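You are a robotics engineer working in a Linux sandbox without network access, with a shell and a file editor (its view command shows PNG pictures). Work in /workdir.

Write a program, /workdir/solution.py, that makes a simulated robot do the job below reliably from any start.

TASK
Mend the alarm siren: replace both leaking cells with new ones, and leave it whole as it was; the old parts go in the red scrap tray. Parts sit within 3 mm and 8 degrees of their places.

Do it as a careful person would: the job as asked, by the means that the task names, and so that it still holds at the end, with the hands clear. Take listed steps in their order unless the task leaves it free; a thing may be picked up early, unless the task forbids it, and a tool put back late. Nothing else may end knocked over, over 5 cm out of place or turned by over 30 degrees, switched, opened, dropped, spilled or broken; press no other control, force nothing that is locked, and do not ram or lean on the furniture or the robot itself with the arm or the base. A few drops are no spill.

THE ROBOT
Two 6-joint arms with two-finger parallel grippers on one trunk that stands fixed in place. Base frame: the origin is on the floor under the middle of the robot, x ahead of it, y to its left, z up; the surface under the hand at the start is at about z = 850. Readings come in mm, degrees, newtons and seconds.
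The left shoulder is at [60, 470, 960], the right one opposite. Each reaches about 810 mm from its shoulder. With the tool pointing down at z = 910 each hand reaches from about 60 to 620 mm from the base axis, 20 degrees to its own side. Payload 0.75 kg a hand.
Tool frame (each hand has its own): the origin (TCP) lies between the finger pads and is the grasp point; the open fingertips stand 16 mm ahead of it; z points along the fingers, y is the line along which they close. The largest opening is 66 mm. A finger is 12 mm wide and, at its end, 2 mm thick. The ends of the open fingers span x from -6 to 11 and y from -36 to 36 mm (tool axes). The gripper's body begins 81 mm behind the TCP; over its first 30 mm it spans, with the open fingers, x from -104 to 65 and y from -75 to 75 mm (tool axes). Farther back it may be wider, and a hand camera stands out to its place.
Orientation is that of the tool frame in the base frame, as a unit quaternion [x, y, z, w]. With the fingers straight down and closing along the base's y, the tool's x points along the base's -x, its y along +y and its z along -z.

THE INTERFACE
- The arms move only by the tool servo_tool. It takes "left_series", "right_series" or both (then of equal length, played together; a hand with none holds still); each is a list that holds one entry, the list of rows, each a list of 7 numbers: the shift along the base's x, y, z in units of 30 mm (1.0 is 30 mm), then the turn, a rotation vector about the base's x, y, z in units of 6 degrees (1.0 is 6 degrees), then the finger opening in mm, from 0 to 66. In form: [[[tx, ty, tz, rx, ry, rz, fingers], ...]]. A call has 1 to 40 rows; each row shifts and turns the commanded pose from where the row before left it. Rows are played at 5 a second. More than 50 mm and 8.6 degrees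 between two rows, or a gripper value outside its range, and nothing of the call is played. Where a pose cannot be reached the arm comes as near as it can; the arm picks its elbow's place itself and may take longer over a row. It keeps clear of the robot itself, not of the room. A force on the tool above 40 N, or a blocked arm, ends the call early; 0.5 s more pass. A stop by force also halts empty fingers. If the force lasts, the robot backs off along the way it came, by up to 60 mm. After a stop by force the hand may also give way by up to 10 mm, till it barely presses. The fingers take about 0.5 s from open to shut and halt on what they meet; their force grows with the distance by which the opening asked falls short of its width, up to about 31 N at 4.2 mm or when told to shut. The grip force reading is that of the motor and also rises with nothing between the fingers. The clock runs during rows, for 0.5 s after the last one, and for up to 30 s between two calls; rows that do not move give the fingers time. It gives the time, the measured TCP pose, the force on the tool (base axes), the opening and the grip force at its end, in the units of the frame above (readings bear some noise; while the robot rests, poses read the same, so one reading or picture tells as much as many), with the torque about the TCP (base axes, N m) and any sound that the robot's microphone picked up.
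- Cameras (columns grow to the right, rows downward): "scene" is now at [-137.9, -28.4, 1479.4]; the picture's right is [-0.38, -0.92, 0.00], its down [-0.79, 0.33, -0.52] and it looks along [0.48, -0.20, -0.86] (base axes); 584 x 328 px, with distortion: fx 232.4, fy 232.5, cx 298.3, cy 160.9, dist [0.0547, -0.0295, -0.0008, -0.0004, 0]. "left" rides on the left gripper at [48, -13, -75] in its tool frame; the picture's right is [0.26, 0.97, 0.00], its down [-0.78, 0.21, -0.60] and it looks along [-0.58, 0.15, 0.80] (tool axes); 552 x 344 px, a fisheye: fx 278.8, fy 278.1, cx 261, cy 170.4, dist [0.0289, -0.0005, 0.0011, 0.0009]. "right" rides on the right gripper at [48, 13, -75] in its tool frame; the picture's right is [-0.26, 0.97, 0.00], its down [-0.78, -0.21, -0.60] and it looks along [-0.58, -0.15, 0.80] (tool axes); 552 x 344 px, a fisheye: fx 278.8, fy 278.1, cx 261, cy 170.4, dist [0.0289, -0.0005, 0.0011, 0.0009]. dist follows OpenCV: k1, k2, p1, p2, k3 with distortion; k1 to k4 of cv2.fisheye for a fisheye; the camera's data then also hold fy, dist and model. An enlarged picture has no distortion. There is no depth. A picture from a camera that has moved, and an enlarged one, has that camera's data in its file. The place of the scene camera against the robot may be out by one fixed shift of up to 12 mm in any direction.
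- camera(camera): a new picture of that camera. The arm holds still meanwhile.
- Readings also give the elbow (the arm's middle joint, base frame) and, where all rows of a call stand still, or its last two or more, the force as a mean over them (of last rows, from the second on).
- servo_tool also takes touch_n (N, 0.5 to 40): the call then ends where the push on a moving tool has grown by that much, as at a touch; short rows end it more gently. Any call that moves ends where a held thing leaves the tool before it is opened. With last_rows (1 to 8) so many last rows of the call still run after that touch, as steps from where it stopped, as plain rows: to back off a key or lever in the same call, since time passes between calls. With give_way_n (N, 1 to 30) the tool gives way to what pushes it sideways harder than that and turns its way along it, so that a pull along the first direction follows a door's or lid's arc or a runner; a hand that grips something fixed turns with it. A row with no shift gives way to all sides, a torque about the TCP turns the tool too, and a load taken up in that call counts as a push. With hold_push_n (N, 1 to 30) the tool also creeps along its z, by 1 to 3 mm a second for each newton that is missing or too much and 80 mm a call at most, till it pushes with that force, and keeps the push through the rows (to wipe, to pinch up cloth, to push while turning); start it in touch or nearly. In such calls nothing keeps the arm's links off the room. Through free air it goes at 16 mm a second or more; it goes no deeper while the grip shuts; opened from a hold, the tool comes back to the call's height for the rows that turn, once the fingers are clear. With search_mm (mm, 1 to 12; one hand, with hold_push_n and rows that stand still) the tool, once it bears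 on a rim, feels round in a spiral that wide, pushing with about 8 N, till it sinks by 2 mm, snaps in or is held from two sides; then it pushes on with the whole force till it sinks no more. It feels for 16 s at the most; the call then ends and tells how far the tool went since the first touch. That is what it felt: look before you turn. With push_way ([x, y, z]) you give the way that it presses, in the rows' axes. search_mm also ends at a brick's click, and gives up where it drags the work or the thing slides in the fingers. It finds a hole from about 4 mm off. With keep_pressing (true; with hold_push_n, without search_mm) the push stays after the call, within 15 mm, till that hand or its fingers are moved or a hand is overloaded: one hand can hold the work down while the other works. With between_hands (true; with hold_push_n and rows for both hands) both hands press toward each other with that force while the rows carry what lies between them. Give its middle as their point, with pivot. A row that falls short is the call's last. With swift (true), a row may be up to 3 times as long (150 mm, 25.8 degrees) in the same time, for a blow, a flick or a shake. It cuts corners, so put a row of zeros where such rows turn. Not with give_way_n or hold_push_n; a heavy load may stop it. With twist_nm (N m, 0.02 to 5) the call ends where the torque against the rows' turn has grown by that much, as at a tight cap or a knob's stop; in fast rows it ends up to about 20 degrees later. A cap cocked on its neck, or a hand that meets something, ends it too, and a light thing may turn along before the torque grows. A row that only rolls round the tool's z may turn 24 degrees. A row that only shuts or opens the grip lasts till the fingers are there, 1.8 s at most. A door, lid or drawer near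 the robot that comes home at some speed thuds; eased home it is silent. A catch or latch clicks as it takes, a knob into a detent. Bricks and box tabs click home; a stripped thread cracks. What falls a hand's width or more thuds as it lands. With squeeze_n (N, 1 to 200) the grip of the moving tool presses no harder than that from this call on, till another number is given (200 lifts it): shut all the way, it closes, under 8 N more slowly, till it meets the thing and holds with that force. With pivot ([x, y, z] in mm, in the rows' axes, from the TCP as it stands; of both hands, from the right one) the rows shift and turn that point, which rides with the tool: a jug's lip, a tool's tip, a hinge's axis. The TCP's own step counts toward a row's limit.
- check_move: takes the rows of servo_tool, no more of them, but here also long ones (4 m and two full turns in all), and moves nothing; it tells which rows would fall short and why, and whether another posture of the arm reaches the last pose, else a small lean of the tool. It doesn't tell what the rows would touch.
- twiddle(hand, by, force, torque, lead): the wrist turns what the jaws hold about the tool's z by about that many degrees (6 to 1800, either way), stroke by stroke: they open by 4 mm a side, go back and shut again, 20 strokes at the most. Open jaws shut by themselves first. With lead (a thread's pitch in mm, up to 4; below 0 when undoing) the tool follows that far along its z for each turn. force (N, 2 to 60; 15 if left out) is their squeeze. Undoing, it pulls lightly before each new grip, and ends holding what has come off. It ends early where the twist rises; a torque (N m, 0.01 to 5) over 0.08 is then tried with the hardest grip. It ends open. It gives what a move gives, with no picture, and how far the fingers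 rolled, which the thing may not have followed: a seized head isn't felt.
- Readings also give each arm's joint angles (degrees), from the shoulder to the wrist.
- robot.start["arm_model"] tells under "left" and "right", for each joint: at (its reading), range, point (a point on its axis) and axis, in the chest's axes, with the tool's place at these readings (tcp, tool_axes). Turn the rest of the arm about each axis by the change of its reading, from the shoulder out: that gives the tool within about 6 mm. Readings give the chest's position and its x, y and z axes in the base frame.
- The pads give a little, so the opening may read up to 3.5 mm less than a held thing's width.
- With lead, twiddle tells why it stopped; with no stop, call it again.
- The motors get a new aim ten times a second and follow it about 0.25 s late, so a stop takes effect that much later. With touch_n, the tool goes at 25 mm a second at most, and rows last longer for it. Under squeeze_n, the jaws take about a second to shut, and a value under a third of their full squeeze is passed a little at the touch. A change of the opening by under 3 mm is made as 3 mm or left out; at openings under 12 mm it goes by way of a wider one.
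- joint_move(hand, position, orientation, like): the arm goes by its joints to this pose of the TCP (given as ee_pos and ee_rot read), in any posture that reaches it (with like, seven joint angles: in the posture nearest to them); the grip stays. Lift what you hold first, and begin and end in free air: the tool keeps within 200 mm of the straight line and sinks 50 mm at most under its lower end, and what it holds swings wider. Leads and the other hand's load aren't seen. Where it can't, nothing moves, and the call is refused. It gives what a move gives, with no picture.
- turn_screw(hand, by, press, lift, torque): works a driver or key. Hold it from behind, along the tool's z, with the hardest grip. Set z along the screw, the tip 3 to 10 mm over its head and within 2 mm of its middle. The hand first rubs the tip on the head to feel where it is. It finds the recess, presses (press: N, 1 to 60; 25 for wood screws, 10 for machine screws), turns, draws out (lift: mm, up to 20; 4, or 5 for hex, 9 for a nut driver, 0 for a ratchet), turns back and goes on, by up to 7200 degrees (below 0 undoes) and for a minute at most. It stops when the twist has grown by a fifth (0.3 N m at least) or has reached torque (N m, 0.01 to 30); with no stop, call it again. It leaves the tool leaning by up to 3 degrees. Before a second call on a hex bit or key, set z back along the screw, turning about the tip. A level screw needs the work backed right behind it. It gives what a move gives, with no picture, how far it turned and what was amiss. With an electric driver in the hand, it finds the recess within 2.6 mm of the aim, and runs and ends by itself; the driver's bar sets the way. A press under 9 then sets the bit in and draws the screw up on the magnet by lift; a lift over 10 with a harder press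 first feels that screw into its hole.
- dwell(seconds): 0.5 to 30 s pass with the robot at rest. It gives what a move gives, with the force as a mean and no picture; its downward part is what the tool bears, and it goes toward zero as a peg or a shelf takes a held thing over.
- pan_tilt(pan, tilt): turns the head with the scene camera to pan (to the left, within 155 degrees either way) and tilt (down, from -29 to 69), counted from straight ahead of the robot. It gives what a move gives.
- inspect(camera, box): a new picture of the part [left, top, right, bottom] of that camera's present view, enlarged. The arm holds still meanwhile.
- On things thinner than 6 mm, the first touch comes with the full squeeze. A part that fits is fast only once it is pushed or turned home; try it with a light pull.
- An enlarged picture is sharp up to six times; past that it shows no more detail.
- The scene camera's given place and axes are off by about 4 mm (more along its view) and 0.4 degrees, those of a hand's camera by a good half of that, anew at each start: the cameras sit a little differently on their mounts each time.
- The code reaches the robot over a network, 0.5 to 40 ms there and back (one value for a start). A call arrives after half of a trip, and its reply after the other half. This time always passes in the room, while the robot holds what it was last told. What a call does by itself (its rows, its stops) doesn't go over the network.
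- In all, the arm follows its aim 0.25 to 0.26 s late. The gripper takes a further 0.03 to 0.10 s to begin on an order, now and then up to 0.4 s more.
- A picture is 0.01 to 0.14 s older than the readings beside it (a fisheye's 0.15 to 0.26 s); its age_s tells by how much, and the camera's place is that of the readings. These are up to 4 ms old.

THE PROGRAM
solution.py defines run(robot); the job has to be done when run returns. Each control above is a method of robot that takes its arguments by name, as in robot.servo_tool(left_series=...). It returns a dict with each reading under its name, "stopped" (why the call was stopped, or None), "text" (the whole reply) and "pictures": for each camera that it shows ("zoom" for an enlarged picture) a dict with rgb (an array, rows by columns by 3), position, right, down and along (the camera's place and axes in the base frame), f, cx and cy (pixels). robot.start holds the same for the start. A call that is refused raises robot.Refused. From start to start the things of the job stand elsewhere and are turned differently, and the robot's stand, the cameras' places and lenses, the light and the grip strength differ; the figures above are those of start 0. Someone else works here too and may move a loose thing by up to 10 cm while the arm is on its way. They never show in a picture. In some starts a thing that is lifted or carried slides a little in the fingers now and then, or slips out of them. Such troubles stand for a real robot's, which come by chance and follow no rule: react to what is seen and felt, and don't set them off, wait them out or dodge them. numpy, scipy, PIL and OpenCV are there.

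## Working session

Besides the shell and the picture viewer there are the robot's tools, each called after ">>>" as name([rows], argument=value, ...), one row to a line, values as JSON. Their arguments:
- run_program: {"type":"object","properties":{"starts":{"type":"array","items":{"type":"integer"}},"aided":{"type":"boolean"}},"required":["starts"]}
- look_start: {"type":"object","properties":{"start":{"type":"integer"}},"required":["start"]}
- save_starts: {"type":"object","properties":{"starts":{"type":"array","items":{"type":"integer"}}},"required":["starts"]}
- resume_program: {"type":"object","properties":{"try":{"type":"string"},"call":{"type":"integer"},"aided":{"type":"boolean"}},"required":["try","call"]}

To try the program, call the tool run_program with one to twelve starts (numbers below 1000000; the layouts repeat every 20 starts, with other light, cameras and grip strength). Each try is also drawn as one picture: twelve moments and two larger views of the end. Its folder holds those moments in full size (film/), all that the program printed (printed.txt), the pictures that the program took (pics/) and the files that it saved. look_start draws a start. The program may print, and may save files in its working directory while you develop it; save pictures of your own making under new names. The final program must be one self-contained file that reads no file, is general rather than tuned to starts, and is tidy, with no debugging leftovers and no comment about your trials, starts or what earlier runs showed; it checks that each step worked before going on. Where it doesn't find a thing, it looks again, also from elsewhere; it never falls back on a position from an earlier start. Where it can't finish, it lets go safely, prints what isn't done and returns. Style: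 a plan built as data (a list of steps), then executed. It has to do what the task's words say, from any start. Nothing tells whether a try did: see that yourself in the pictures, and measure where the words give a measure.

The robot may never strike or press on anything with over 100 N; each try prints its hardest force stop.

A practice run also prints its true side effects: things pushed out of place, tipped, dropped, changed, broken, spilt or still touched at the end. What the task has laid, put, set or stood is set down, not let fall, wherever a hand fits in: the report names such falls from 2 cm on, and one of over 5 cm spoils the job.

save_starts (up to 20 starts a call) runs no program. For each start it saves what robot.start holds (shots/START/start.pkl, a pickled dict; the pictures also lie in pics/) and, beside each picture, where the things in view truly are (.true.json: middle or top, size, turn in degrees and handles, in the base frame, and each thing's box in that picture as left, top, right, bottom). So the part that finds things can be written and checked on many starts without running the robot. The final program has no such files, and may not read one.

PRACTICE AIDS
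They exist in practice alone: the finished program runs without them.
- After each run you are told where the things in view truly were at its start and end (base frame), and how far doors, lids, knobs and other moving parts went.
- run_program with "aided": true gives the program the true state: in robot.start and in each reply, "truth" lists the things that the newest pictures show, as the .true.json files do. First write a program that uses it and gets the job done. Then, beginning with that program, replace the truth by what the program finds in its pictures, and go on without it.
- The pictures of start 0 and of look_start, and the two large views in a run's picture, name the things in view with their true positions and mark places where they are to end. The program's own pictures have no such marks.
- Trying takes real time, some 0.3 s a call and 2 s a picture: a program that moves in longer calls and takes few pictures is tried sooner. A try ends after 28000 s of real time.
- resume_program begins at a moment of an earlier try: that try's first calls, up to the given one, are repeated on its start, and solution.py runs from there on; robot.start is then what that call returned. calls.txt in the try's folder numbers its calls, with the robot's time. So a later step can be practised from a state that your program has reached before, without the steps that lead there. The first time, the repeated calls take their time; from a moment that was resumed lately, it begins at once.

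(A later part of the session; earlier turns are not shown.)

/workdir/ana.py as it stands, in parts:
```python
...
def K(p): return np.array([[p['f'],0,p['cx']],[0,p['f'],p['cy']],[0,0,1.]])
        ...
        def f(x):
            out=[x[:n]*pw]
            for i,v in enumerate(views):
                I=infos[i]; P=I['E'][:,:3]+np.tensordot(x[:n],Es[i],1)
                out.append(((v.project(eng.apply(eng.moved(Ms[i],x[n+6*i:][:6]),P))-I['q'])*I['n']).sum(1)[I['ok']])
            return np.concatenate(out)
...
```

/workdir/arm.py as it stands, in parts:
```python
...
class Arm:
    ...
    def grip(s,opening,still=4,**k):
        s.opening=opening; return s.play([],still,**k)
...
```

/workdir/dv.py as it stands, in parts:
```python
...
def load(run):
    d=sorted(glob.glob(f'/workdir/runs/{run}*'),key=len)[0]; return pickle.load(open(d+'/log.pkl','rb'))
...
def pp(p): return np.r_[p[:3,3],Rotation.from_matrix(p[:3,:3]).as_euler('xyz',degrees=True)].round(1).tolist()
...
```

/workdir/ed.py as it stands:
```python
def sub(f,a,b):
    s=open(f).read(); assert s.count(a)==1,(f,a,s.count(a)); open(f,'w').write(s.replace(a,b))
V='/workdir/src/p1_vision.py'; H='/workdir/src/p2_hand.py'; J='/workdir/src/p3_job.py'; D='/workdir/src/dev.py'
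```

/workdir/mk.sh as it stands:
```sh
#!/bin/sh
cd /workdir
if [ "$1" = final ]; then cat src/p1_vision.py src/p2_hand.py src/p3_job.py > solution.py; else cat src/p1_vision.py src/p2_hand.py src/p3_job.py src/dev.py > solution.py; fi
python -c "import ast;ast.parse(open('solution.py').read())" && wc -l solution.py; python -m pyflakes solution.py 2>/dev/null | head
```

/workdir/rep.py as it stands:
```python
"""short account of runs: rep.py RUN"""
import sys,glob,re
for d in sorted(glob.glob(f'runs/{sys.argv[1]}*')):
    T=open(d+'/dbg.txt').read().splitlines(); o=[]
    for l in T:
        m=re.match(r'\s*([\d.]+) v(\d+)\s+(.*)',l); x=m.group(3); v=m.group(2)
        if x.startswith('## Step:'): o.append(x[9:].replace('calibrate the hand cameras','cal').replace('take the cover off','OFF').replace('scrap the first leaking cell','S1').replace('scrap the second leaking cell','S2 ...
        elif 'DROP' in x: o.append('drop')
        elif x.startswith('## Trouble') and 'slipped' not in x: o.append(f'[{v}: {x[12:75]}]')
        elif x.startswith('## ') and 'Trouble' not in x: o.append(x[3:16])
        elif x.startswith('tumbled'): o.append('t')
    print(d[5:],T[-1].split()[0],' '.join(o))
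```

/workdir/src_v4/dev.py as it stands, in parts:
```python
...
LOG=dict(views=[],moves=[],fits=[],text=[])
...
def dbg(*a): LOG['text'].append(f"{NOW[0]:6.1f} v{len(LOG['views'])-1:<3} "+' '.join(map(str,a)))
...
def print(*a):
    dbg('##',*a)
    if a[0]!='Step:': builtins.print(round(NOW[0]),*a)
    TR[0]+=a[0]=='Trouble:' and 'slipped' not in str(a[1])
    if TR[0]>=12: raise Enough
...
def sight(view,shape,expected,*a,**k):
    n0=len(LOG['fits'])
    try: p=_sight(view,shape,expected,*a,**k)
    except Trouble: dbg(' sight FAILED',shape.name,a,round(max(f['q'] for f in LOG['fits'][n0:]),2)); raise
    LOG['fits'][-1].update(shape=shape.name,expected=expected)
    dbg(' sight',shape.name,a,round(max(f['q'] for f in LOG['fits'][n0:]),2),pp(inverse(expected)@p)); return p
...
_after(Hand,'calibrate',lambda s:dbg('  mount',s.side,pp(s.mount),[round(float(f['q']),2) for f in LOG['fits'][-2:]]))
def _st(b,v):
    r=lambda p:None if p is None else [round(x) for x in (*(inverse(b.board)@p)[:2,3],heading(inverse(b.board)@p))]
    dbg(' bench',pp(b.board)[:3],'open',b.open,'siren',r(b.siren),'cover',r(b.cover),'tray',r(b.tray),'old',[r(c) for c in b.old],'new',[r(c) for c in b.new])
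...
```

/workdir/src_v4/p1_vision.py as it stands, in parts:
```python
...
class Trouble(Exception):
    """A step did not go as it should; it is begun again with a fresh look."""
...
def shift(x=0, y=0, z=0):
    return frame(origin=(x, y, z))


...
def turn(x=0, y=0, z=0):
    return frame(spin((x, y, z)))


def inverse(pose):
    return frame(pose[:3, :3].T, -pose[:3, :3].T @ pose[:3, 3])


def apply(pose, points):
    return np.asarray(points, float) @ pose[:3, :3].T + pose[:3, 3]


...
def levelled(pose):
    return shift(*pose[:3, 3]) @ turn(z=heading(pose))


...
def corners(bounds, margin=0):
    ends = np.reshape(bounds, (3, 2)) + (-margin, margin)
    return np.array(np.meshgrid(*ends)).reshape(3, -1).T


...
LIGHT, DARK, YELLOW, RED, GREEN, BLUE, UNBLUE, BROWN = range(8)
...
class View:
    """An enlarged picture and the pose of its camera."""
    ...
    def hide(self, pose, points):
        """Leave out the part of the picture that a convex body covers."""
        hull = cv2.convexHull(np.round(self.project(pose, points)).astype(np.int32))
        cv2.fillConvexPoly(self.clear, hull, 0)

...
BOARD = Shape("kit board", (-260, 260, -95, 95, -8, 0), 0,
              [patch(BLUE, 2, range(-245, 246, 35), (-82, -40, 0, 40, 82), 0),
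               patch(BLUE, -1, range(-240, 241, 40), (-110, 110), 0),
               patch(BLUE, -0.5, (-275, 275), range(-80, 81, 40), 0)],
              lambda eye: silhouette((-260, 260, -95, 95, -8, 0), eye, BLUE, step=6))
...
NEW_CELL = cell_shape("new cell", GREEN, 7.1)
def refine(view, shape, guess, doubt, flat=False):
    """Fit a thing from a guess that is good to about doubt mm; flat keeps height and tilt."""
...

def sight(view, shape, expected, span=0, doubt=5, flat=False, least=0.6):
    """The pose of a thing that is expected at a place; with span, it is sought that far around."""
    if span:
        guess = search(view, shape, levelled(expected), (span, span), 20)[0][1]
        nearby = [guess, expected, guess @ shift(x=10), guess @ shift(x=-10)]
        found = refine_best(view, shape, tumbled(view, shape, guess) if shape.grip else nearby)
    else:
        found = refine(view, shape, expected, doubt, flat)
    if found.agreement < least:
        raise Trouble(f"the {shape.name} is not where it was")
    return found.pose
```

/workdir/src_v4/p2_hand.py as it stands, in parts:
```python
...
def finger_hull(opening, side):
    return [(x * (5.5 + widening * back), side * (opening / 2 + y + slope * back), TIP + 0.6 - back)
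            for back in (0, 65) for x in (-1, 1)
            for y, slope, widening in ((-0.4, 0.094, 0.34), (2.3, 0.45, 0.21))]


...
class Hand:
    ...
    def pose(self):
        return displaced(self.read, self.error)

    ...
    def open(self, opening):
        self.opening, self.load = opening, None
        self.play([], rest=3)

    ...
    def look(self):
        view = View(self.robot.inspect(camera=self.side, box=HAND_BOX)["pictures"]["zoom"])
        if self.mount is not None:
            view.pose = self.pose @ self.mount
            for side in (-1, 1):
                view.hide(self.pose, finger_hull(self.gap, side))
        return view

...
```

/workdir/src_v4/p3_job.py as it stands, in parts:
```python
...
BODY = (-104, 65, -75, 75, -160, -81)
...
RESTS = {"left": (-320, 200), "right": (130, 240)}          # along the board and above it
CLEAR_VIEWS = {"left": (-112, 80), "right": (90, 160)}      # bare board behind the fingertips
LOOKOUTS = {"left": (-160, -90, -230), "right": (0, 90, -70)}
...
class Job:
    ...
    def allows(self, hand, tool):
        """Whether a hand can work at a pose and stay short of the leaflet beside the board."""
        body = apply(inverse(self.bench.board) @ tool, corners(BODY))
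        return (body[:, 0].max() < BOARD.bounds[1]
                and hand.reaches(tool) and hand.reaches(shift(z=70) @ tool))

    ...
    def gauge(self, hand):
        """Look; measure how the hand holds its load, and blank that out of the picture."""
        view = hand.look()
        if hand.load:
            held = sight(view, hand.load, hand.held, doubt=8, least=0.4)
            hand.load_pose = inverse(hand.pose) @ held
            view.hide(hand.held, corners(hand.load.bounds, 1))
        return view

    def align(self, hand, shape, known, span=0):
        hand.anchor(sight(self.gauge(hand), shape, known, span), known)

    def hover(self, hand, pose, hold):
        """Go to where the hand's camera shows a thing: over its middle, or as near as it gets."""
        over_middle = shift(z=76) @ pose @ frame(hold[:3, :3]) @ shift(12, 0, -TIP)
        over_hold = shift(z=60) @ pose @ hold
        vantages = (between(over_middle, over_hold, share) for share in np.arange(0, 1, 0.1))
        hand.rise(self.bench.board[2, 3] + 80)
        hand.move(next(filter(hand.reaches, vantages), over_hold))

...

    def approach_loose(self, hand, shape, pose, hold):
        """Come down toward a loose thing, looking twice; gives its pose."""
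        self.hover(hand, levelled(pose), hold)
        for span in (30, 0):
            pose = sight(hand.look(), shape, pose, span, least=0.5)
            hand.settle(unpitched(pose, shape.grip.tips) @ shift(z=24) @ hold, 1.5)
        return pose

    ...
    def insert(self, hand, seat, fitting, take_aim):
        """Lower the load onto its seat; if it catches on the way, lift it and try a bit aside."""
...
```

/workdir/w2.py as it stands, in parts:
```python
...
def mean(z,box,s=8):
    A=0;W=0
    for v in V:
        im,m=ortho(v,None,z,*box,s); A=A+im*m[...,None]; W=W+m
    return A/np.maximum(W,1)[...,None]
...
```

View /tmp/m.png

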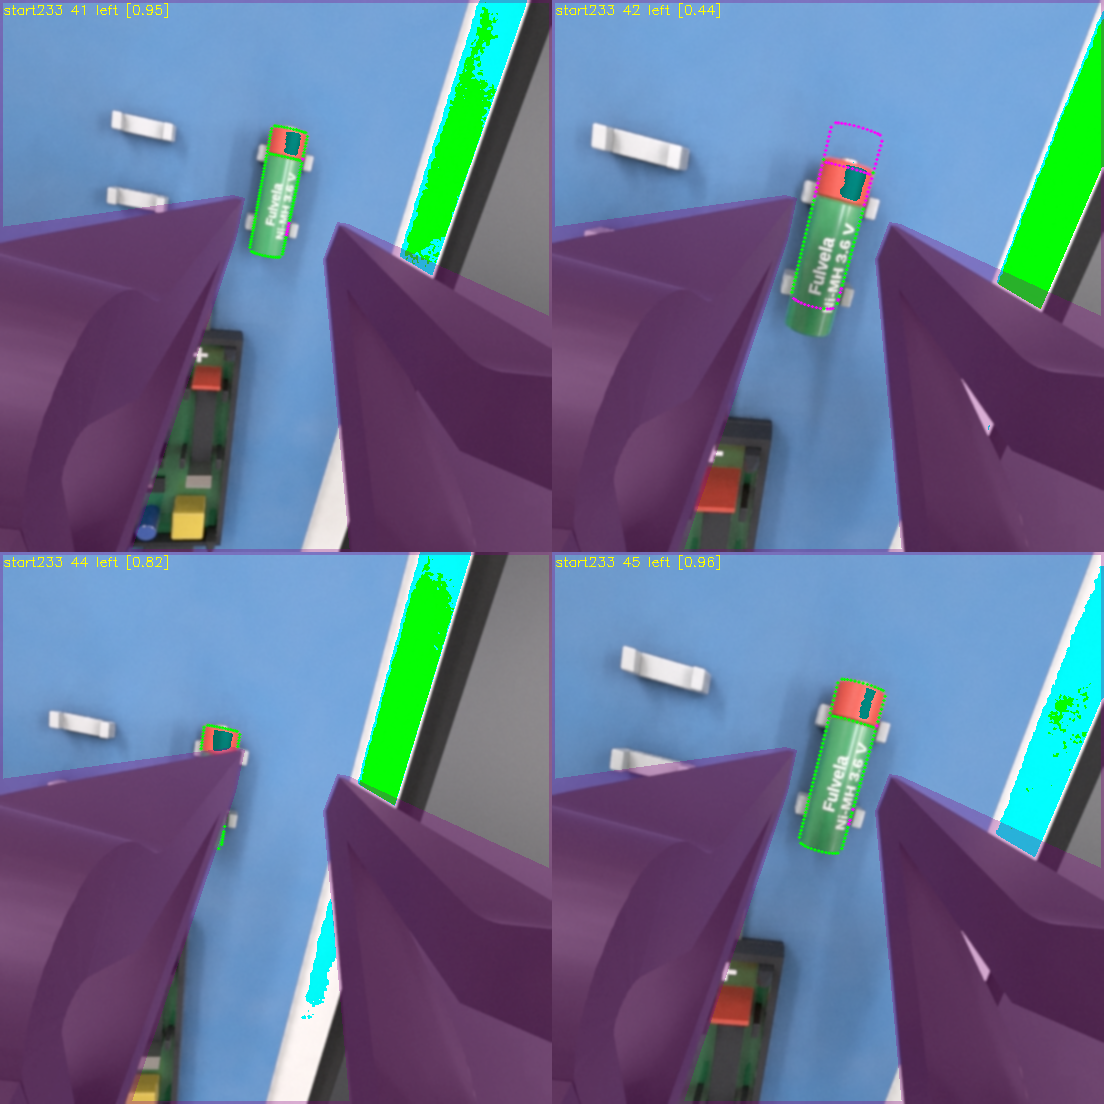

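```bash
cd /workdir && cat > /tmp/e1.py <<'EOF'
import sys; sys.path.insert(0,'/workdir')
from ed import *
sub(J,'''        """Whether a hand can work at a pose and stay short of the leaflet beside the board."""
        body = apply(inverse(self.bench.board) @ tool, corners(BODY))
        return (body[:, 0].max() < BOARD.bounds[1]
''','''        """Whether a hand can work at a pose and stay within its scope."""
        body = apply(inverse(self.bench.board) @ tool, corners(BODY))
        return (body[:, 0].max() < SCOPES[hand.side]
''')
sub(J,'''CLEAR_VIEWS = ''','''SCOPES = {"left": 120, "right": 260}                        # short of the other hand, the leaflet
CLEAR_VIEWS = ''')
sub(J,'''    def approach_loose(self, hand, shape, pose, hold):
        """Come down toward a loose thing, looking twice; gives its pose."""
        self.hover(hand, levelled(pose), hold)
        for span in (30, 0):
''','''    def approach_loose(self, hand, shape, pose, hold):
        """Come down toward a loose thing, looking twice; gives its pose."""
        hand.opening = 66
        self.hover(hand, levelled(pose), hold)
        hand.opening = shape.grip.opening
        for span in (30, 0):
''')
EOF
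python /tmp/e1.py && awk 'length>100{print FILENAME": "FNR}' src/p*.py; ./mk.sh; sed -n 1,400p runs/019_start206/calls.txt | awk 'NR>=270 && NR<=330' | cut -c1-130; grep -n "Trouble\|Step\|bench" runs/019_start206/dbg.txt | cut -c1-230 | tail -22
```

```text
1362 solution.py
270 350.1 s servo_tool
271 351.4 s servo_tool
272 353.6 s servo_tool
273 359.7 s servo_tool
274 359.7 s inspect
275 363.0 s servo_tool
276 363.0 s inspect
277 364.6 s servo_tool
278 365.7 s servo_tool
279 365.7 s inspect
280 366.8 s servo_tool
281 367.9 s servo_tool
282 369.1 s servo_tool
283 370.2 s servo_tool
284 371.3 s servo_tool
285 372.4 s servo_tool
286 373.7 s servo_tool
287 374.8 s servo_tool
288 376.6 s servo_tool
289 378.5 s servo_tool
290 380.8 s servo_tool
291 380.8 s inspect
292 384.1 s servo_tool
293 384.1 s inspect
294 385.6 s servo_tool
295 386.8 s servo_tool
296 387.9 s servo_tool
297 387.9 s inspect
298 389.0 s servo_tool
299 390.2 s servo_tool
300 391.3 s servo_tool
301 392.4 s servo_tool
302 393.7 s servo_tool
303 394.8 s servo_tool
304 396.5 s servo_tool
305 398.5 s servo_tool
306 400.8 s servo_tool
307 400.8 s inspect
308 404.0 s servo_tool
309 404.0 s inspect
310 405.6 s servo_tool
311 406.7 s servo_tool
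312 407.8 s servo_tool
313 407.8 s inspect
314 409.0 s servo_tool
315 410.1 s servo_tool
316 411.2 s servo_tool
317 412.3 s servo_tool
318 413.4 s servo_tool
319 414.6 s servo_tool
320 415.7 s servo_tool
321 416.8 s servo_tool
322 422.7 s servo_tool
323 423.8 s servo_tool
324 425.5 s servo_tool
325 427.4 s servo_tool
326 428.6 s servo_tool
327 430.9 s servo_tool
328 430.9 s inspect
329 434.2 s servo_tool
330 434.2 s inspect
203: 252.4 v36  ## Step: fit the rear new cell
244: 301.4 v42   bench [336.4, -41.0, 863.2] open True siren [-8, -4, 0] cover [-7, 71, -1] tray [-194, 11, -2] old [[-194, 40, 5], [-196, -12, 5]] new [[10, 10, 0], [127, -32, -2]]
245: 301.4 v42  ## Step: fit the front new cell
282: 340.5 v47  ## Trouble: the right arm was stopped: stopped in row 3 (right hand): the force on the tool passed its limit at 40 N (the readings are from after the stop); the commanded pose is now the measured one
292: 359.7 v49   bench [336.5, -41.0, 863.2] open True siren [-2, -12, -11] cover [-7, 71, -1] tray [-195, 11, 0] old [[-194, 40, 5], [-196, -12, 5]] new [[18, -1, -11], [6, -61, -2]]
293: 359.7 v49  ## Step: fit the front new cell
306: 373.7 v51  ## Trouble: the right hand did not get hold of the new cell
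310: 380.8 v52   bench [336.5, -40.9, 863.2] open True siren [-2, -12, -11] cover [-7, 71, -1] tray [-195, 11, 0] old [[-194, 40, 5], [-196, -12, 5]] new [[18, -1, -11], [5, -58, -2]]
311: 380.8 v52  ## Step: fit the front new cell
323: 393.7 v54  ## Trouble: the right hand did not get hold of the new cell
327: 400.8 v55   bench [336.5, -40.9, 863.2] open True siren [-2, -12, -11] cover [-8, 71, -1] tray [-195, 11, 0] old [[-194, 40, 5], [-196, -12, 5]] new [[18, -1, -11], [4, -54, -10]]
328: 400.8 v55  ## Step: fit the front new cell
344: 422.7 v57  ## Trouble: the right hand did not get hold of the new cell
349: 430.9 v58   bench [336.6, -40.8, 863.2] open True siren [-3, -12, -10] cover [-8, 71, -1] tray [-195, 11, 0] old [[-194, 40, 5], [-196, -12, 5]] new [[17, -1, -10], [4, -52, -11]]
350: 430.9 v58  ## Step: fit the front new cell
364: 450.6 v60  ## Trouble: the right hand did not get hold of the new cell
368: 457.7 v61   bench [336.6, -40.7, 863.2] open True siren [-4, -12, -10] cover [-8, 71, -1] tray [-195, 11, 0] old [[-194, 40, 5], [-206, -12, -175]] new [[17, -1, -10], [3, -52, -11]]
369: 457.7 v61  ## Step: fit the front new cell
383: 477.4 v63  ## Trouble: the right hand did not get hold of the new cell
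388: 485.6 v64   bench [336.6, -40.7, 863.3] open True siren [-4, -12, -10] cover [-8, 71, -1] tray [-195, 11, 0] old [[-194, 40, 5], [-206, -12, -180]] new [[16, -2, -10], [3, -53, -11]]
389: 485.6 v64  ## Step: fit the front new cell
403: 505.2 v66  ## Trouble: the right hand did not get hold of the new cell
```

>>> resume_program(try="019_start206", call=327)

```text
start 206: the program ran to its end; ended at 617 s after 153 calls; force stops 1, the hardest at 40 N; side effects: none; picture: runs/022_start206/film.png
truly, at the start (base frame, mm): new green cell middle [292.0, -165.0, 870.0], turned -90.0 degrees; new green cell middle [348.0, -165.0, 870.0], turned -90.0 degrees; siren cover middle [317.0, -30.0, 887.0], turned -90.0 degrees; red scrap tray top [337.0, 155.0, 862.0], turned -90.0 degrees; red scrap tray middle [337.0, 155.0, 869.0], turned -90.0 degrees; alarm siren base middle [317.0, -27.0, 870.0], turned -90.0 degrees; narrow blue kit board middle [325.0, -40.0, 858.0], turned -90.0 degrees; pliers middle [513.0, -109.0, 858.0], turned -70.0 degrees; preheater dial middle [511.0, 44.0, 874.0], turned to 0.0 degrees (shut 0.0, open 240.0); preheater power key middle [520.0, 0.0, 876.0], slid to -0.0 (shut 0.0, open 2.0); iron cord middle [576.0, -304.0, 856.0]; board preheater middle [600.0, 90.0, 875.0], turned -90.0 degrees; siren leaflet middle [350.0, -532.0, 983.0], turned -93.0 degrees; soldering iron middle [701.0, -215.0, 891.0], turned -90.0 degrees; glass dish middle [670.0, -105.0, 857.0], turned -90.0 degrees; flux brush middle [598.0, -402.0, 854.0], turned 2.0 degrees
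truly, at the end (base frame, mm): new green cell middle [296.0, -50.0, 876.0], turned -100.0 degrees; new green cell middle [324.0, -55.0, 876.0], turned -100.0 degrees; siren cover middle [313.0, -35.0, 887.0], turned -100.0 degrees; leaking cell middle [364.0, 154.0, 869.0], turned -89.0 degrees; leaking cell middle [313.0, 156.0, 869.0], turned -89.0 degrees; red scrap tray top [337.0, 155.0, 862.0], turned -90.0 degrees; red scrap tray middle [337.0, 155.0, 869.0], turned -90.0 degrees; narrow blue kit board middle [325.0, -40.0, 858.0], turned -90.0 degrees; alarm siren base middle [314.0, -32.0, 870.0], turned -100.0 degrees; pliers middle [513.0, -109.0, 858.0], turned -70.0 degrees; preheater power key middle [520.0, 0.0, 876.0], slid to -0.0 (shut 0.0, open 2.0); preheater dial middle [511.0, 44.0, 874.0], turned to 0.0 degrees (shut 0.0, open 240.0); iron cord middle [576.0, -304.0, 856.0]; board preheater middle [600.0, 90.0, 875.0], turned -90.0 degrees; siren leaflet middle [350.0, -532.0, 983.0], turned -93.0 degrees; preheater plug middle [690.0, 297.0, 901.0], turned -90.0 degrees
truly, parts that move: preheater dial turns from 0 (shut) to 240 (open) degrees: 0 at the start, 0 to 0 on the way, 0 at the end; preheater power key slides from 0 (shut) to 2 (open) mm: -0 at the start, -0 to -0 on the way, -0 at the end
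617 The siren is mended and the leaking cells are in the tray.
```

```bash
cd /workdir && python rep.py 022; grep -v "mv " runs/022_start206/dbg.txt | cut -c1-200 | head -60
```

```text
022_start206 617.0 cal@1 F1@6 F2@14 F2@18 ON@24 The siren is 
 430.9 v1    bench [336.6, -40.9, 863.1] open True siren [-3, -12, -10] cover [-7, 71, -1] tray [-195, 11, -180] old [[-194, 40, 5], [-196, -12, 5]] new [[17, -1, -10], [3, -53, -10]]
 430.9 v1   ## Step: calibrate the hand cameras
 438.2 v3     mount left [45.6, -14.0, -74.4, -36.6, 0.0, 75.1] [1.0, 1.0]
 442.7 v5     mount right [47.5, 12.3, -77.5, -36.7, -0.0, 104.8] [1.0, 1.0]
 446.7 v6    bench [336.6, -40.9, 863.2] open True siren [-3, -12, -10] cover [-7, 71, -1] tray [-195, 11, -180] old [[-194, 40, 5], [-196, -12, 5]] new [[17, -1, -10], [3, -53, -10]]
 446.7 v6   ## Step: fit the rear new cell
 451.1 v7    sight open siren (45,) 0.91 [-4.4, -12.2, -11.0, 0.1, 1.1, 0.8]
 451.1 v7     error left [11.67 -4.76 11.11 -1.05  0.31 -0.78]
 456.3 v8    sight open siren (0,) 0.79 [0.6, -2.6, -0.5, -0.3, 0.4, -0.7]
 456.3 v8     error left [13.16 -4.01 11.09 -1.5   0.03 -0.13]
 460.1 v8     shut left 27.4 32.9
 463.9 v9    sight open siren (45,) 0.83 [5.6, -9.8, -7.6, 0.9, -0.8, 0.5]
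 463.9 v9     error right [12.    2.17  7.62  0.92  0.78 -0.53]
 467.9 v10   sight open siren (0,) 0.88 [0.1, 0.0, 0.5, -0.1, 0.2, -0.2]
 467.9 v10    error right [11.99  2.53  7.24  0.7   0.7  -0.38]
 473.9 v10    shut right 12.9 33.0
 478.8 v10     ! heard: pop
 485.7 v11   sight new cell () 0.68 [0.3, -0.0, 0.1, 0.0, 0.6, 0.0]
 487.0 v12   sight new cell () 0.68 [-0.0, -0.0, -1.1, -0.0, -0.6, 0.3]
 487.0 v12   sight open siren (30,) 0.89 [-0.2, 0.9, -0.3, -0.1, -0.2, 0.2]
 487.0 v12    error right [10.92  2.25  7.5   0.85  0.59 -0.58]
 489.4 v13   sight new cell () 0.77 [-0.1, -0.3, 0.2, -0.0, 0.4, -0.7]
 489.4 v13   sight open siren (0,) 0.96 [0.1, -0.3, 0.2, 0.1, 0.0, 0.0]
 489.4 v13    error right [11.3   2.29  7.29  0.83  0.71 -0.62]
 497.6 v13     ! heard: snap
 503.9 v14   bench [336.7, -40.9, 863.2] open True siren [-3, -10, -10] cover [-7, 71, -1] tray [-195, 11, 0] old [[-196, -12, 5], [-204, 38, -175]] new [[17, 0, -10], [3, -53, -11]]
 503.9 v14  ## Step: fit the front new cell
 513.1 v15   sight new cell (30,) 0.76 [-3.3, -0.5, -3.9, -0.1, -1.1, 0.7]
 515.9 v16   sight new cell (0,) 1.0 [-0.5, 0.1, -0.8, -0.0, 1.2, -0.3]
 521.9 v16    shut right 48.8 32.6
 523.6 v17   sight new cell () 1.0 [1.2, 0.8, 1.2, -0.0, -1.5, 0.5]
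 543.7 v18   bench [336.7, -40.9, 863.2] open True siren [-3, -10, -10] cover [-7, 71, -1] tray [-195, 11, 0] old [[-196, -12, 5], [-204, 38, -175]] new [[17, 0, -10], [3, -69, -12]]
 543.7 v18  ## Step: fit the front new cell
 547.1 v19   sight new cell (30,) 1.0 [-0.3, 1.7, -5.8, 0.1, -1.4, 0.5]
 549.8 v20   sight new cell (0,) 0.99 [-0.0, -0.2, 0.0, -0.0, -0.6, 0.4]
 555.6 v20    shut right 13.2 33.0
 557.3 v21   sight new cell () 0.9 [0.0, -0.1, 0.4, -0.0, 2.5, -0.4]
 558.9 v22   sight new cell () 0.6 [-2.3, 0.7, 5.7, 0.0, -0.1, -0.4]
 558.9 v22   sight open siren (30,) 0.99 [0.1, -1.1, -0.8, 0.5, -0.1, 0.3]
 558.9 v22    error right [12.9   2.05  8.17  1.02  1.21 -0.94]
 561.2 v23   sight new cell () 0.65 [2.2, -0.6, -3.7, -0.0, 1.9, -0.0]
 561.2 v23   sight open siren (0,) 0.94 [-0.0, 0.1, -0.0, -0.1, 0.1, 0.1]
 561.2 v23    error right [12.7   2.14  8.21  0.93  1.14 -1.02]
 567.3 v23     ! heard: snap
 574.0 v24   bench [336.7, -40.9, 863.2] open True siren [-4, -12, -10] cover [-7, 71, -1] tray [-195, 11, -180] old [[-194, 40, 5], [-196, -12, 5]] new [[16, -1, -10], [12, -29, -10]]
 574.0 v24  ## Step: put the cover on
 577.3 v25   sight open siren (45,) 0.98 [-0.7, -0.1, 0.4, -0.8, -0.2, -0.2]
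 577.3 v25    error right [11.47  1.42  7.78  0.94  0.32 -0.85]
 578.7 v26   sight open siren (0,) 0.93 [0.5, -0.5, -0.2, 0.5, 0.1, 0.2]
 578.7 v26    error right [12.56  1.89  7.96  0.91  0.8  -1.04]
 581.8 v27   sight cover (30,) 0.99 [-0.2, -1.5, 1.8, -0.9, 0.9, -0.0]
 583.2 v28   sight cover (0,) 1.0 [0.6, 0.1, -0.1, -0.1, -0.2, 0.0]
 590.5 v28    shut right 57.1 32.7
 592.3 v29   sight cover () 1.0 [0.2, -0.3, -0.2, -0.4, -0.3, -0.0]
 596.5 v30   sight cover () 1.0 [-0.0, 0.0, 0.1, -0.0, 0.1, -0.0]
 596.5 v31   sight open siren () 0.93 [0.0, -0.1, 0.0, -0.0, -0.0, 0.1]
 610.4 v31     ! heard: snap
 617.0 v32   bench [336.8, -40.8, 863.0] open False siren [-4, -12, -10] cover [-4, -11, -10] tray [-195, 11, 0] old [[-194, 40, 5], [-196, -12, 5]] new []
 617.0 v32  ## The siren is mended and the leaking cells are in the tray.
```

View /workdir/runs/022_start206/film.png

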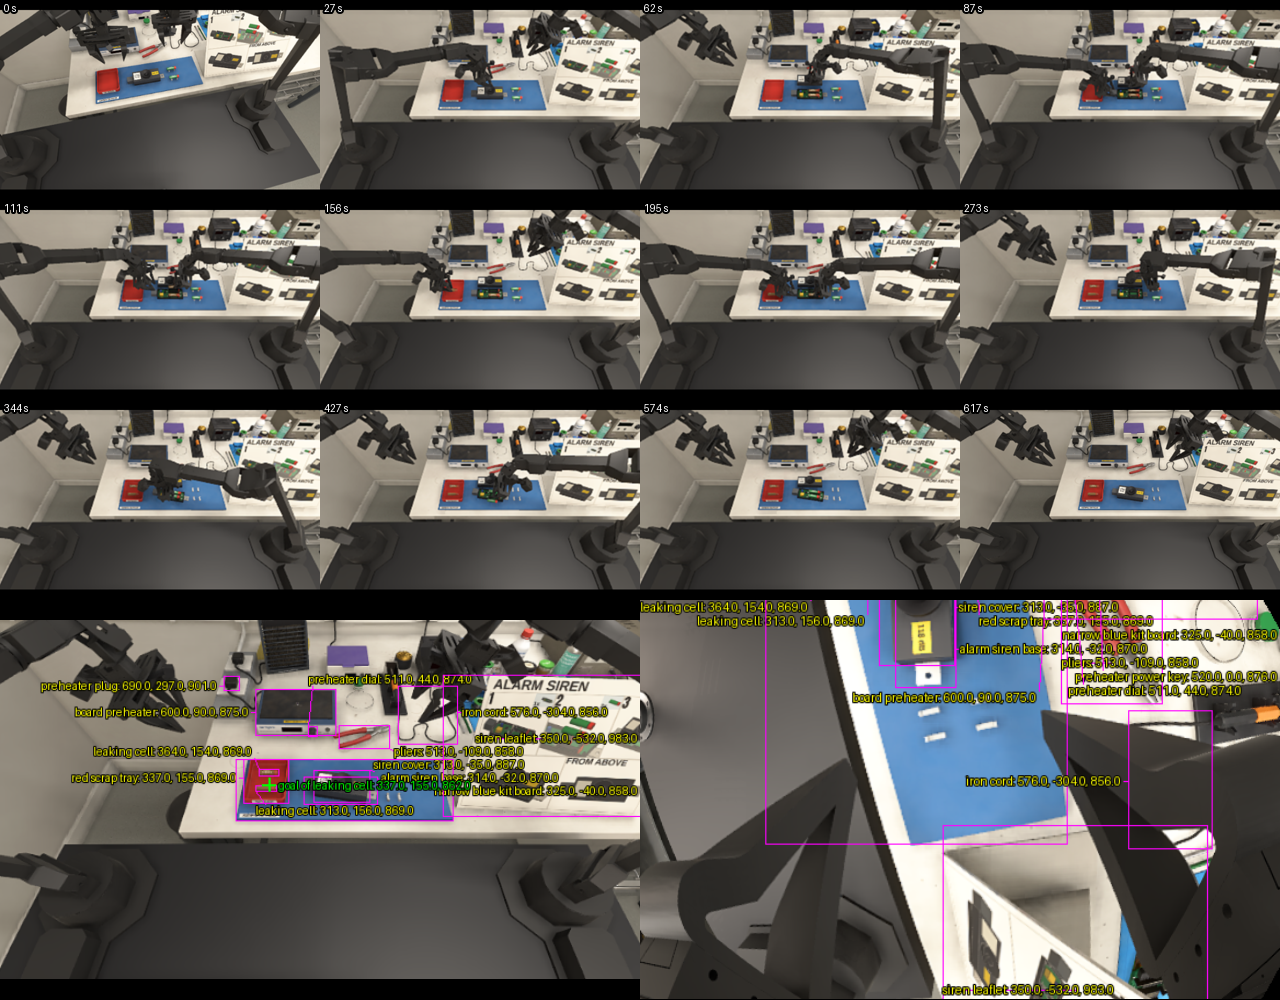

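```bash
cd /workdir && cat dv.py | head -40; grep -h "sight new cell ()" runs/0{19,20,21,22}*/dbg.txt | awk '{print $7}' | sort -n | awk '{a[NR]=$1} END{print NR,a[1],a[5],a[10],a[20],a[40],a[int(NR/2)]}'; python - <<'EOF'
import glob,re
import numpy as np
for d in sorted(glob.glob('/workdir/runs/0[12][0-9]*')):
    if int(d.split('/')[-1][:3])<16: continue
    for l in open(d+'/dbg.txt'):
        m=re.match(r'\s*[\d.]+ v(\d+)\s+sight new cell \(\) ([\d.]+) (\[.*\])',l)
        if m:
            v=np.array(eval(m.group(3)))
            if float(m.group(2))<.72 or np.linalg.norm(v[:3])>3.5 : print(d[14:],m.group(1),m.group(2),v)
EOF
```

```text
"""offline helpers"""
import pickle,cv2,numpy as np,time,glob,json
np.set_printoptions(precision=2,suppress=True,linewidth=200)
exec(open('/workdir/src/p1_vision.py').read())
from ana import grid,plot
def load(run):
    d=sorted(glob.glob(f'/workdir/runs/{run}*'),key=len)[0]; return pickle.load(open(d+'/log.pkl','rb'))
def draw(view,items,s=1,gamma=.75,text=None):
    im=(255*(view.rgb[:,:,::-1]/255.)**gamma).astype(np.uint8)
    im[view.clear<.5]=im[view.clear<.5]*.7+(40,0,40)
    im=cv2.resize(im,None,fx=s,fy=s,interpolation=cv2.INTER_CUBIC)
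    for pose,model in items:
        E=model(view.eye(pose)); f,n,ok,vis=match_edges(view,pose,E,3); uv=view.project(pose,E[:,:3]); good=ok&(abs(((uv-f)*n).sum(1))<1.5)
        for u,g,v in zip(uv,good,vis):
            if v: cv2.circle(im,tuple(((u+.5)*s*16-8).astype(int)),16,(0,255,0) if g else (255,0,255),-1,cv2.LINE_AA,4)
    if text: cv2.putText(im,text,(3,14),0,.45,(0,255,255),1)
    return im
def show(ims,cols,scale=1,f='/tmp/m.png'): cv2.imwrite(f,grid(ims,cols,scale))
def pp(p): return np.r_[p[:3,3],Rotation.from_matrix(p[:3,:3]).as_euler('xyz',degrees=True)].round(1).tolist()
from scipy.optimize import least_squares
def bundle(views,poses,model,p,fixed=(),reaches=(8,6,4,3,3),free=True,verbose=True):
    """model(p,eye)->edges with a count that does not depend on small changes of p"""
    names=[k for k in p if k not in fixed]; n=len(names)
    for reach in reaches:
        D=[]
        for v,P in zip(views,poses):
            e=v.eye(P); E,keep=model(p,e); dE=[(model({**p,k:p[k]+1e-5},e)[0][:,:3]-E[:,:3])/1e-5 if len(model({**p,k:p[k]+1e-5},e)[0])==len(E) else (E[:,:3]-model({**p,k:p[k]-1e-5},e)[0][:,:3])/1e-5 for k in names]
            f,nr,ok,vis=match_edges(v,P,E,reach); ok&=keep; D.append((E[ok,:3],np.array(dE)[:,ok],f[ok],nr[ok]))
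        def res(x):
            out=[x[:n]*.3,x[n:]*(.05 if free else 100)]
            for i,(v,P) in enumerate(zip(views,poses)):
                E,dE,f,nr=D[i]; b=x[n+6*i:][:6]
                out.append(((v.project(P@frame(spin(b[3:]),b[:3]),E+np.tensordot(x[:n],dE,1))-f)*nr).sum(1))
            return np.concatenate(out)
        s=least_squares(res,np.zeros(n+6*len(views)),loss='cauchy',f_scale=max(.4,reach/5),max_nfev=20,x_scale='jac')
        for k,d in zip(names,s.x): p[k]+=d
        poses[:]=[P@frame(spin(s.x[n+6*i:][3:6]),s.x[n+6*i:][:3]) for i,P in enumerate(poses)]
    if verbose: print('med',np.median(abs(s.fun)).round(3),{k:round(float(v),2) for k,v in p.items()})
def moved_edges(E,pose):
    E=E.copy(); E[:,:3]=apply(pose,E[:,:3]); E[:,3:6]=E[:,3:6]@pose[:3,:3].T; E[:,6:9]=E[:,6:9]@pose[:3,:3].T; return E
159 0.49 0.54 0.56 0.58 0.64 0.75
016_start0 46 0.7 [ 0.3 -0.1 -0.7  0.   0.1  0.2]
016_start17 48 0.64 [-0.  -0.4  0.3  0.  -0.6 -0.8]
016_start2 38 0.68 [ 0.2  0.1  0.4 -0.  -1.5  0.4]
016_start2 44 0.61 [-1.1  0.5  4.2 -0.   1.  -0.2]
016_start4 48 0.68 [ 0.   0.  -0.3 -0.  -1.7  0.4]
017_start25 43 0.66 [ 0.2 -0.2  0.  -0.  -1.5  0.4]
017_start25 44 0.7 [-0.   0.1  0.2  0.  -0.7 -0. ]
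017_start33 38 0.64 [ 0.1 -0.  -0.2 -0.  -0.1  0.1]
017_start33 44 0.7 [ 0.1 -0.   0.5 -0.  -1.6  0.3]
017_start33 45 0.62 [ 0.  -0.1  0.  -0.  -0.5  0.1]
017_start38 38 0.59 [0.3 0.2 0.6 0.  0.5 0. ]
017_start38 44 0.62 [-0.8  0.4  3.4 -0.  -0.2  0. ]
017_start38 45 0.67 [ 0.9 -0.3 -2.4  0.   0.2  0.2]
017_start52 41 0.59 [ 0.2 -0.4 -0.2  0.  -1.4 -0.8]
017_start67 46 0.66 [-0.1 -0.1  0.4  0.  -0.1 -0. ]
017_start74 46 0.71 [ 0.1 -0.2 -0.2  0.  -0.2 -0.1]
017_start9 45 0.69 [ 0.1 -0.  -0.2 -0.  -1.4  0.4]
018_start100 63 0.66 [ 0.  -0.9 -0.3 -0.  -0.3  2.2]
018_start100 64 0.57 [ 0.1  0.4  0.2  0.  -0.6 -0.4]
018_start103 49 0.7 [-1.5  0.3  2.6  0.   0.5  0.2]
018_start103 50 0.59 [ 1.6 -0.6 -2.6 -0.  -2.   0.1]
018_start103 56 0.56 [ 0.   0.4 -0.3  0.  -0.  -0.2]
018_start104 52 0.67 [ 1.6 -0.4 -2.5  0.  -2.3 -0.5]
018_start104 58 0.53 [ 0.2  0.4 -1.1  0.  -0.9 -0.3]
018_start109 49 0.54 [ 0.1  0.1 -0.2 -0.   0.2 -0.2]
018_start113 47 0.68 [ 0.  -0.2 -0.4  0.   0.3  0. ]
018_start113 69 0.68 [ 0.2 -0.2 -0.1 -0.  -2.2  0.5]
018_start29 35 0.63 [-0.   0.1 -0.2  0.   0.7  0.4]
018_start29 40 0.7 [-0.1 -0.1  0.3  0.   0.7  0.9]
018_start29 41 0.62 [ 0.2  0.1 -0.9  0.  -0.9 -0.1]
019_start205 35 0.58 [ 0.1  1.   0.1 -0.   0.  -2.8]
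019_start205 36 0.62 [-0.1 -0.8  0.6 -0.  -0.1  1.8]
019_start205 42 0.59 [ 0.2 -0.1 -0.1 -0.  -0.2  0.3]
019_start206 41 0.62 [-0.1 -0.   0.   0.   0.4  0.4]
019_start206 47 0.55 [ 0.1  0.1 -0.3  0.  -0.1 -0.2]
019_start207 56 0.6 [ 0.2  0.2 -0.7 -0.  -0.7  0.1]
019_start210 39 0.68 [ 0.   0.1 -0.6  0.   0.5  0.4]
019_start210 45 0.55 [-0.2  0.   2.1 -0.   0.5 -0.3]
019_start211 39 0.7 [ 0.3  0.1 -0.9  0.  -1.1 -1. ]
019_start211 44 0.71 [-0.1 -0.4 -0.5  0.   0.5  0.5]
019_start211 45 0.6 [ 0.1  0.2  0.4 -0.  -1.   0.6]
019_start212 35 0.66 [-0.1  0.1 -0.6  0.   0.8  0.5]
019_start212 41 0.54 [ 0.1  0.  -0.3  0.  -0.3 -0. ]
019_start214 38 0.67 [ 0.  -0.2  0.3 -0.  -0.   0.7]
019_start214 39 0.69 [-0.2 -0.2 -0.3  0.   1.1  0.7]
019_start214 44 0.69 [-0.  -0.2  1.2  0.   0.3  0.3]
019_start214 45 0.57 [-0.1  0.6  2.2 -0.   0.7 -0.3]
019_start215 39 0.58 [ 0.1  0.3 -0.9 -0.  -0.4  0.1]
019_start215 44 0.63 [ 0.   0.   0.2 -0.   0.1 -0.8]
019_start215 45 0.54 [ 0.  -0.1 -0.5  0.   0.1  0. ]
019_start216 48 0.6 [ 0.1 -0.  -0.  -0.  -0.   0.2]
019_start218 38 0.6 [ 0.   0.7  0.  -0.   0.5 -1.8]
019_start218 39 0.64 [ 0.  -0.7  1.4 -0.  -0.8  1.1]
019_start218 45 0.56 [ 0.2  0.2 -0.1  0.  -1.  -0.6]
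019_start219 40 0.59 [ 0.1 -0.2  0.6  0.  -1.4 -0.1]
019_start219 45 0.7 [-0.  -0.3 -0.2  0.   0.   1.5]
019_start219 46 0.57 [ 0.1 -0.2  0.2  0.   0.8  0.5]
019_start229 44 0.69 [ 0.2  0.1 -0.2 -0.   0.1 -0.4]
020_start206 39 0.57 [ 0.1 -0.1 -0.6 -0.  -1.6  0.6]
020_start206 44 0.68 [ 0.1 -0.2  0.2 -0.  -0.4  1.2]
020_start206 45 0.49 [ 0.  -0.3  0.2 -0.  -0.1  0.5]
020_start207 41 0.67 [-0.3  0.1  0.4 -0.  -1.4  0.4]
020_start207 48 0.61 [ 0.2 -0.   0.  -0.  -0.6  0.2]
020_start215 38 0.71 [-0.   0.3  0.5 -0.   1.3 -0.3]
020_start215 39 0.62 [ 0.1  0.2 -0.7  0.  -0.9 -0.1]
020_start215 45 0.52 [ 0.2  0.  -0.3 -0.  -0.7  0.1]
020_start219 45 0.64 [ 0.  -0.3  0.5 -0.  -0.7  0.1]
020_start219 50 0.67 [ 0.  -0.1 -0.4 -0.  -0.7  1. ]
020_start219 51 0.56 [ 0.1 -0.2  0.2 -0.  -0.2  0.4]
020_start221 44 0.62 [-0.5  0.2  1.  -0.   1.2 -0.7]
020_start221 45 0.66 [ 0.6 -0.3 -0.8 -0.  -1.5  0.5]
020_start221 50 0.56 [ 0.4 -0.4 -0.6 -0.   0.9 -0.3]
020_start221 51 0.66 [-0.1  0.   0.6 -0.  -1.9  0.1]
020_start224 38 0.56 [-0.   0.6  0.2 -0.   0.1 -1.3]
020_start224 39 0.66 [ 0.  -0.5  0.6 -0.  -0.5  1. ]
020_start224 45 0.6 [ 0.2 -0.1  0.2  0.  -1.7 -0.5]
020_start29 36 0.66 [ 0.  -0.1  0.4 -0.  -0.3  0.3]
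020_start29 42 0.59 [ 0.1  0.  -0.3  0.  -0.2 -0. ]
021_start221 38 0.64 [-0.3  0.1  0.5 -0.   0.6 -0.4]
021_start221 44 0.55 [ 0.4 -0.3 -0.4 -0.  -0.2  0. ]
021_start221 45 0.61 [-0.5  0.   1.1  0.  -1.1 -0.1]
021_start233 38 0.69 [-0.   0.1 -0.6 -0.   0.8 -0.9]
021_start233 39 0.49 [ 0.1  1.7  0.9  0.  -1.2 -3.7]
021_start233 48 0.57 [-0.1  0.7  3.5  0.  -0.1 -0.9]
021_start234 40 0.67 [-0.2 -0.3 -0.5 -0.   1.4 -0.1]
021_start234 46 0.6 [ 0.2 -0.4 -1.6  0.  -0.7 -0.8]
021_start237 39 0.67 [-0.1 -0.2 -0.1 -0.  -0.1  0.6]
021_start237 45 0.68 [ 0.   0.2  0.2 -0.  -0.3  0.2]
021_start241 38 0.54 [ 0.2 -0.2 -0.3 -0.   1.2 -0.9]
021_start241 45 0.69 [-0.1  0.6  1.4 -0.   0.7 -0.9]
021_start261 38 0.67 [-0.4  0.1  0.6 -0.   0.6 -0.4]
021_start261 39 0.69 [ 0.6 -0.4 -0.8 -0.  -2.   0.4]
021_start261 44 0.67 [ 0.2 -0.2 -0.1 -0.  -1.9  0.7]
021_start261 45 0.57 [-0.2  0.3  1.5 -0.   0.4 -0.1]
022_start206 11 0.68 [ 0.3 -0.   0.1  0.   0.6  0. ]
022_start206 12 0.68 [-0.  -0.  -1.1 -0.  -0.6  0.3]
022_start206 22 0.6 [-2.3  0.7  5.7  0.  -0.1 -0.4]
022_start206 23 0.65 [ 2.2 -0.6 -3.7 -0.   1.9 -0. ]
```

```bash
cd /workdir && cat > w12.py <<'EOF'
from dv import *
exec(open('/workdir/src/p2_hand.py').read())
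import sys,os
if not os.path.exists('/tmp/gauges.pkl'):
    G=[]
    for d in sorted(sum([glob.glob(f'runs/{a}*') for a in ('016','017','019','020','021','022')],[])):
        L=pickle.load(open(d+'/log.pkl','rb')); g=[]
        for k,l in enumerate(L['views']):
            if l.get('load') and l['load'][0]=='new cell': g.append({**l,'run':d[5:],'k':k})
            elif g: G.append(g); g=[]
    pickle.dump(G,open('/tmp/gauges.pkl','wb'))
G=pickle.load(open('/tmp/gauges.pkl','rb'))
def mk(l):
    v=View(l['pic']); v.pose=l['cam']
    for s in (-1,1): v.hide(l['pose'],finger_hull(l['gap'],s))
    return v
VS=[[mk(l) for l in g] for g in G]
c0=contrasts
for w in (0,.3,.5,.7,1):
    def contrasts(rgb):
        c=c0(rgb); c[...,GREEN]+=w*c[...,LIGHT]; return c
    Q0=[];Q=[];Dv=[];K=[]
    for g,vs in zip(G,VS):
        p,q=refine(vs[0],NEW_CELL,g[0]['pose']@g[0]['load'][1],8); ref=inverse(g[0]['pose'])@p; Q0.append(q)
        for l,v in zip(g[1:],vs[1:]):
            p,q=refine(v,NEW_CELL,l['pose']@ref,8); Q.append(q); Dv.append(pp(inverse(l['pose']@ref)@p)); K.append(refine(v,NEW_CELL,l['pose']@ref,.01)[1])
    Dv=abs(np.array(Dv))
    print(w,len(Q),'first',np.percentile(Q0,[0,5,50]),'later',np.percentile(Q,[0,5,50]),'gain',np.percentile(np.array(Q)-K,[50,90,97,100]));print('   dev90',np.percentile(Dv,90,axis=0),'max',Dv.max(0))
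EOF
python w12.py
```

```text
0 161 first [0.68 0.92 0.96] later [0.49 0.55 0.71] gain [0.01 0.09 0.14 0.46]
   dev90 [0.3 0.4 1.1 0.  1.6 1.3] max [2.3 1.  5.7 0.  2.9 2.8]
0.3 161 first [0.68 0.92 0.96] later [0.49 0.55 0.71] gain [0.01 0.09 0.14 0.46]
   dev90 [0.3 0.4 1.1 0.  1.6 1.3] max [2.3 1.  5.7 0.  2.9 2.8]
0.5 161 first [0.68 0.92 0.96] later [0.49 0.55 0.71] gain [0.01 0.09 0.14 0.46]
   dev90 [0.3 0.4 1.1 0.  1.6 1.3] max [2.3 1.  5.7 0.  2.9 2.8]
0.7 161 first [0.68 0.92 0.96] later [0.49 0.55 0.71] gain [0.01 0.09 0.14 0.46]
   dev90 [0.3 0.4 1.1 0.  1.6 1.3] max [2.3 1.  5.7 0.  2.9 2.8]
1 161 first [0.68 0.92 0.96] later [0.49 0.55 0.71] gain [0.01 0.09 0.14 0.46]
   dev90 [0.3 0.4 1.1 0.  1.6 1.3] max [2.3 1.  5.7 0.  2.9 2.8]
```

```bash
cd /workdir && sed -i 's/^    Q0=\[\];Q=\[\]/    import dv; dv.contrasts=contrasts\n    Q0=[];Q=[]/' w12.py && python w12.py
```

```text
0 161 first [0.68 0.92 0.96] later [0.49 0.55 0.71] gain [0.01 0.09 0.14 0.46]
   dev90 [0.3 0.4 1.1 0.  1.6 1.3] max [2.3 1.  5.7 0.  2.9 2.8]
0.3 161 first [0.76 0.9  0.95] later [0.52 0.58 0.76] gain [0.02 0.11 0.14 0.54]
   dev90 [0.3 0.4 1.8 0.  2.1 1.2] max [0.9 0.7 4.5 0.  3.9 1.7]
0.5 161 first [0.71 0.86 0.92] later [0.52 0.59 0.74] gain [0.02 0.15 0.19 0.53]
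   dev90 [0.4 0.4 2.5 0.  2.1 1. ] max [1.6 0.7 4.1 0.  4.3 1.5]
0.7 161 first [0.68 0.75 0.87] later [0.51 0.6  0.72] gain [0.03 0.17 0.23 0.46]
   dev90 [0.5 0.4 2.7 0.  2.1 1. ] max [1.7 0.8 4.6 0.  3.8 1.8]
1 161 first [0.51 0.62 0.79] later [0.41 0.58 0.7 ] gain [0.03 0.17 0.26 0.36]
   dev90 [0.6 0.5 3.  0.  2.1 1.1] max [2.3 0.9 4.9 0.1 4.2 2.4]
```

```bash
cd /workdir && cat > /tmp/e1.py <<'EOF'
import sys; sys.path.insert(0,'/workdir')
from ed import *
sub(J,'''        """Look; measure how the hand holds its load, and blank that out of the picture."""
        view = hand.look()
        if hand.load:
            held = sight(view, hand.load, hand.held, doubt=8, least=0.4)
            hand.load_pose = inverse(hand.pose) @ held
''','''        """Look; measure how the hand holds its load, and blank that out of the picture.

        Where the load is poorly seen, the last measure stands unless the load has plainly slid.
        """
        view = hand.look()
        if hand.load:
            last, new = (refine(view, hand.load, hand.held, doubt) for doubt in (0.01, 8))
            if max(last.agreement, new.agreement) < 0.4:
                raise Trouble(f"the {hand.load.name} is not seen in the hand")
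            if new.agreement > min(last.agreement + 0.15, 0.85):
                hand.load_pose = inverse(hand.pose) @ new.pose
''')
sub(V,"def sight(view, shape, expected, span=0, doubt=5, flat=False, least=0.6):","def sight(view, shape, expected, span=0, flat=False, least=0.6):")
sub(V,"found = refine(view, shape, expected, doubt, flat)","found = refine(view, shape, expected, 5, flat)")
sub(D,"def _st(b,v):","""_g=Job.gauge
def _gauge(s,h):
    p=h.load_pose
    try: return _g(s,h)
    finally:
        if h.load: dbg(' gauge',h.load.name,[round(float(f['q']),2) for f in LOG['fits'][-2:]],pp(inverse(p)@h.load_pose))
Job.gauge=_gauge
def _st(b,v):""")
EOF
python /tmp/e1.py && awk 'length>100{print FILENAME": "FNR}' src/p*.py; grep -n "doubt" src/p*.py; ./mk.sh
cat > w13.py <<'EOF'
from dv import *
exec(open('/workdir/src/p2_hand.py').read())
G=pickle.load(open('/tmp/gauges.pkl','rb'))
def mk(l):
    v=View(l['pic']); v.pose=l['cam']
    for s in (-1,1): v.hide(l['pose'],finger_hull(l['gap'],s))
    return v
import collections
S=collections.defaultdict(list)
for g in G:
    vs=[mk(l) for l in g]
    p,q=refine(vs[0],NEW_CELL,g[0]['pose']@g[0]['load'][1],8); ref=inverse(g[0]['pose'])@p
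    for l,v in zip(g[1:],vs[1:]):
        p,q=refine(v,NEW_CELL,l['pose']@ref,8); k=refine(v,NEW_CELL,l['pose']@ref,.01)[1]
        if q-k>.12: print(l['run'],l['k'],round(k,2),round(q,2),pp(inverse(l['pose']@ref)@p))
        if q-k<.12:
            for name,d in (('x.5',shift(.5)),('x1',shift(1)),('x2',shift(2)),('x5',shift(5)),('z1',shift(z=1)),('z2',shift(z=2)),('p3',turn(y=3)),('p6',turn(y=6)),('p12',turn(y=12))):
                a,b=(refine(v,NEW_CELL,l['pose']@ref@d,s) for s in (.01,8)); S[name].append(b[1]>min(a[1]+.15,.85))
print({k:round(np.mean(v),2) for k,v in S.items()})
EOF
python w13.py
```

```text
src/p1_vision.py:403:def refine(view, shape, guess, doubt, flat=False):
src/p1_vision.py:404:    """Fit a thing from a guess that is good to about doubt mm; flat keeps height and tilt."""
src/p1_vision.py:405:    spread = doubt * np.array([1, 1, 1, 0.5, 0.5, 0.5])
src/p1_vision.py:410:    widest = np.clip(1.3 * doubt * view.focal / np.linalg.norm(view.eye(guess)), 5, 26)
src/p3_job.py:357:            last, new = (refine(view, hand.load, hand.held, doubt) for doubt in (0.01, 8))
1375 solution.py
016_start17 41 0.35 0.76 [0.3, -0.1, -2.0, 0.0, -1.8, -0.2]
016_start17 42 0.39 0.85 [0.2, -0.1, -2.3, -0.0, 0.6, -0.3]
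016_start2 45 0.59 0.77 [-0.4, 0.3, 2.5, 0.0, 0.8, 0.0]
019_start206 40 0.66 0.9 [-0.0, 0.3, 0.8, -0.0, 0.4, -0.5]
019_start229 43 0.72 0.86 [-0.1, -0.4, 0.4, 0.0, 0.4, 1.3]
021_start261 39 0.56 0.7 [0.2, -0.3, -0.3, -0.0, -2.4, 0.0]
{'x.5': np.float64(0.77), 'x1': np.float64(0.97), 'x2': np.float64(0.99), 'x5': np.float64(0.95), 'z1': np.float64(0.18), 'z2': np.float64(0.7), 'p3': np.float64(0.3), 'p6': np.float64(0.82), 'p12': np.float64(0.69)}
```

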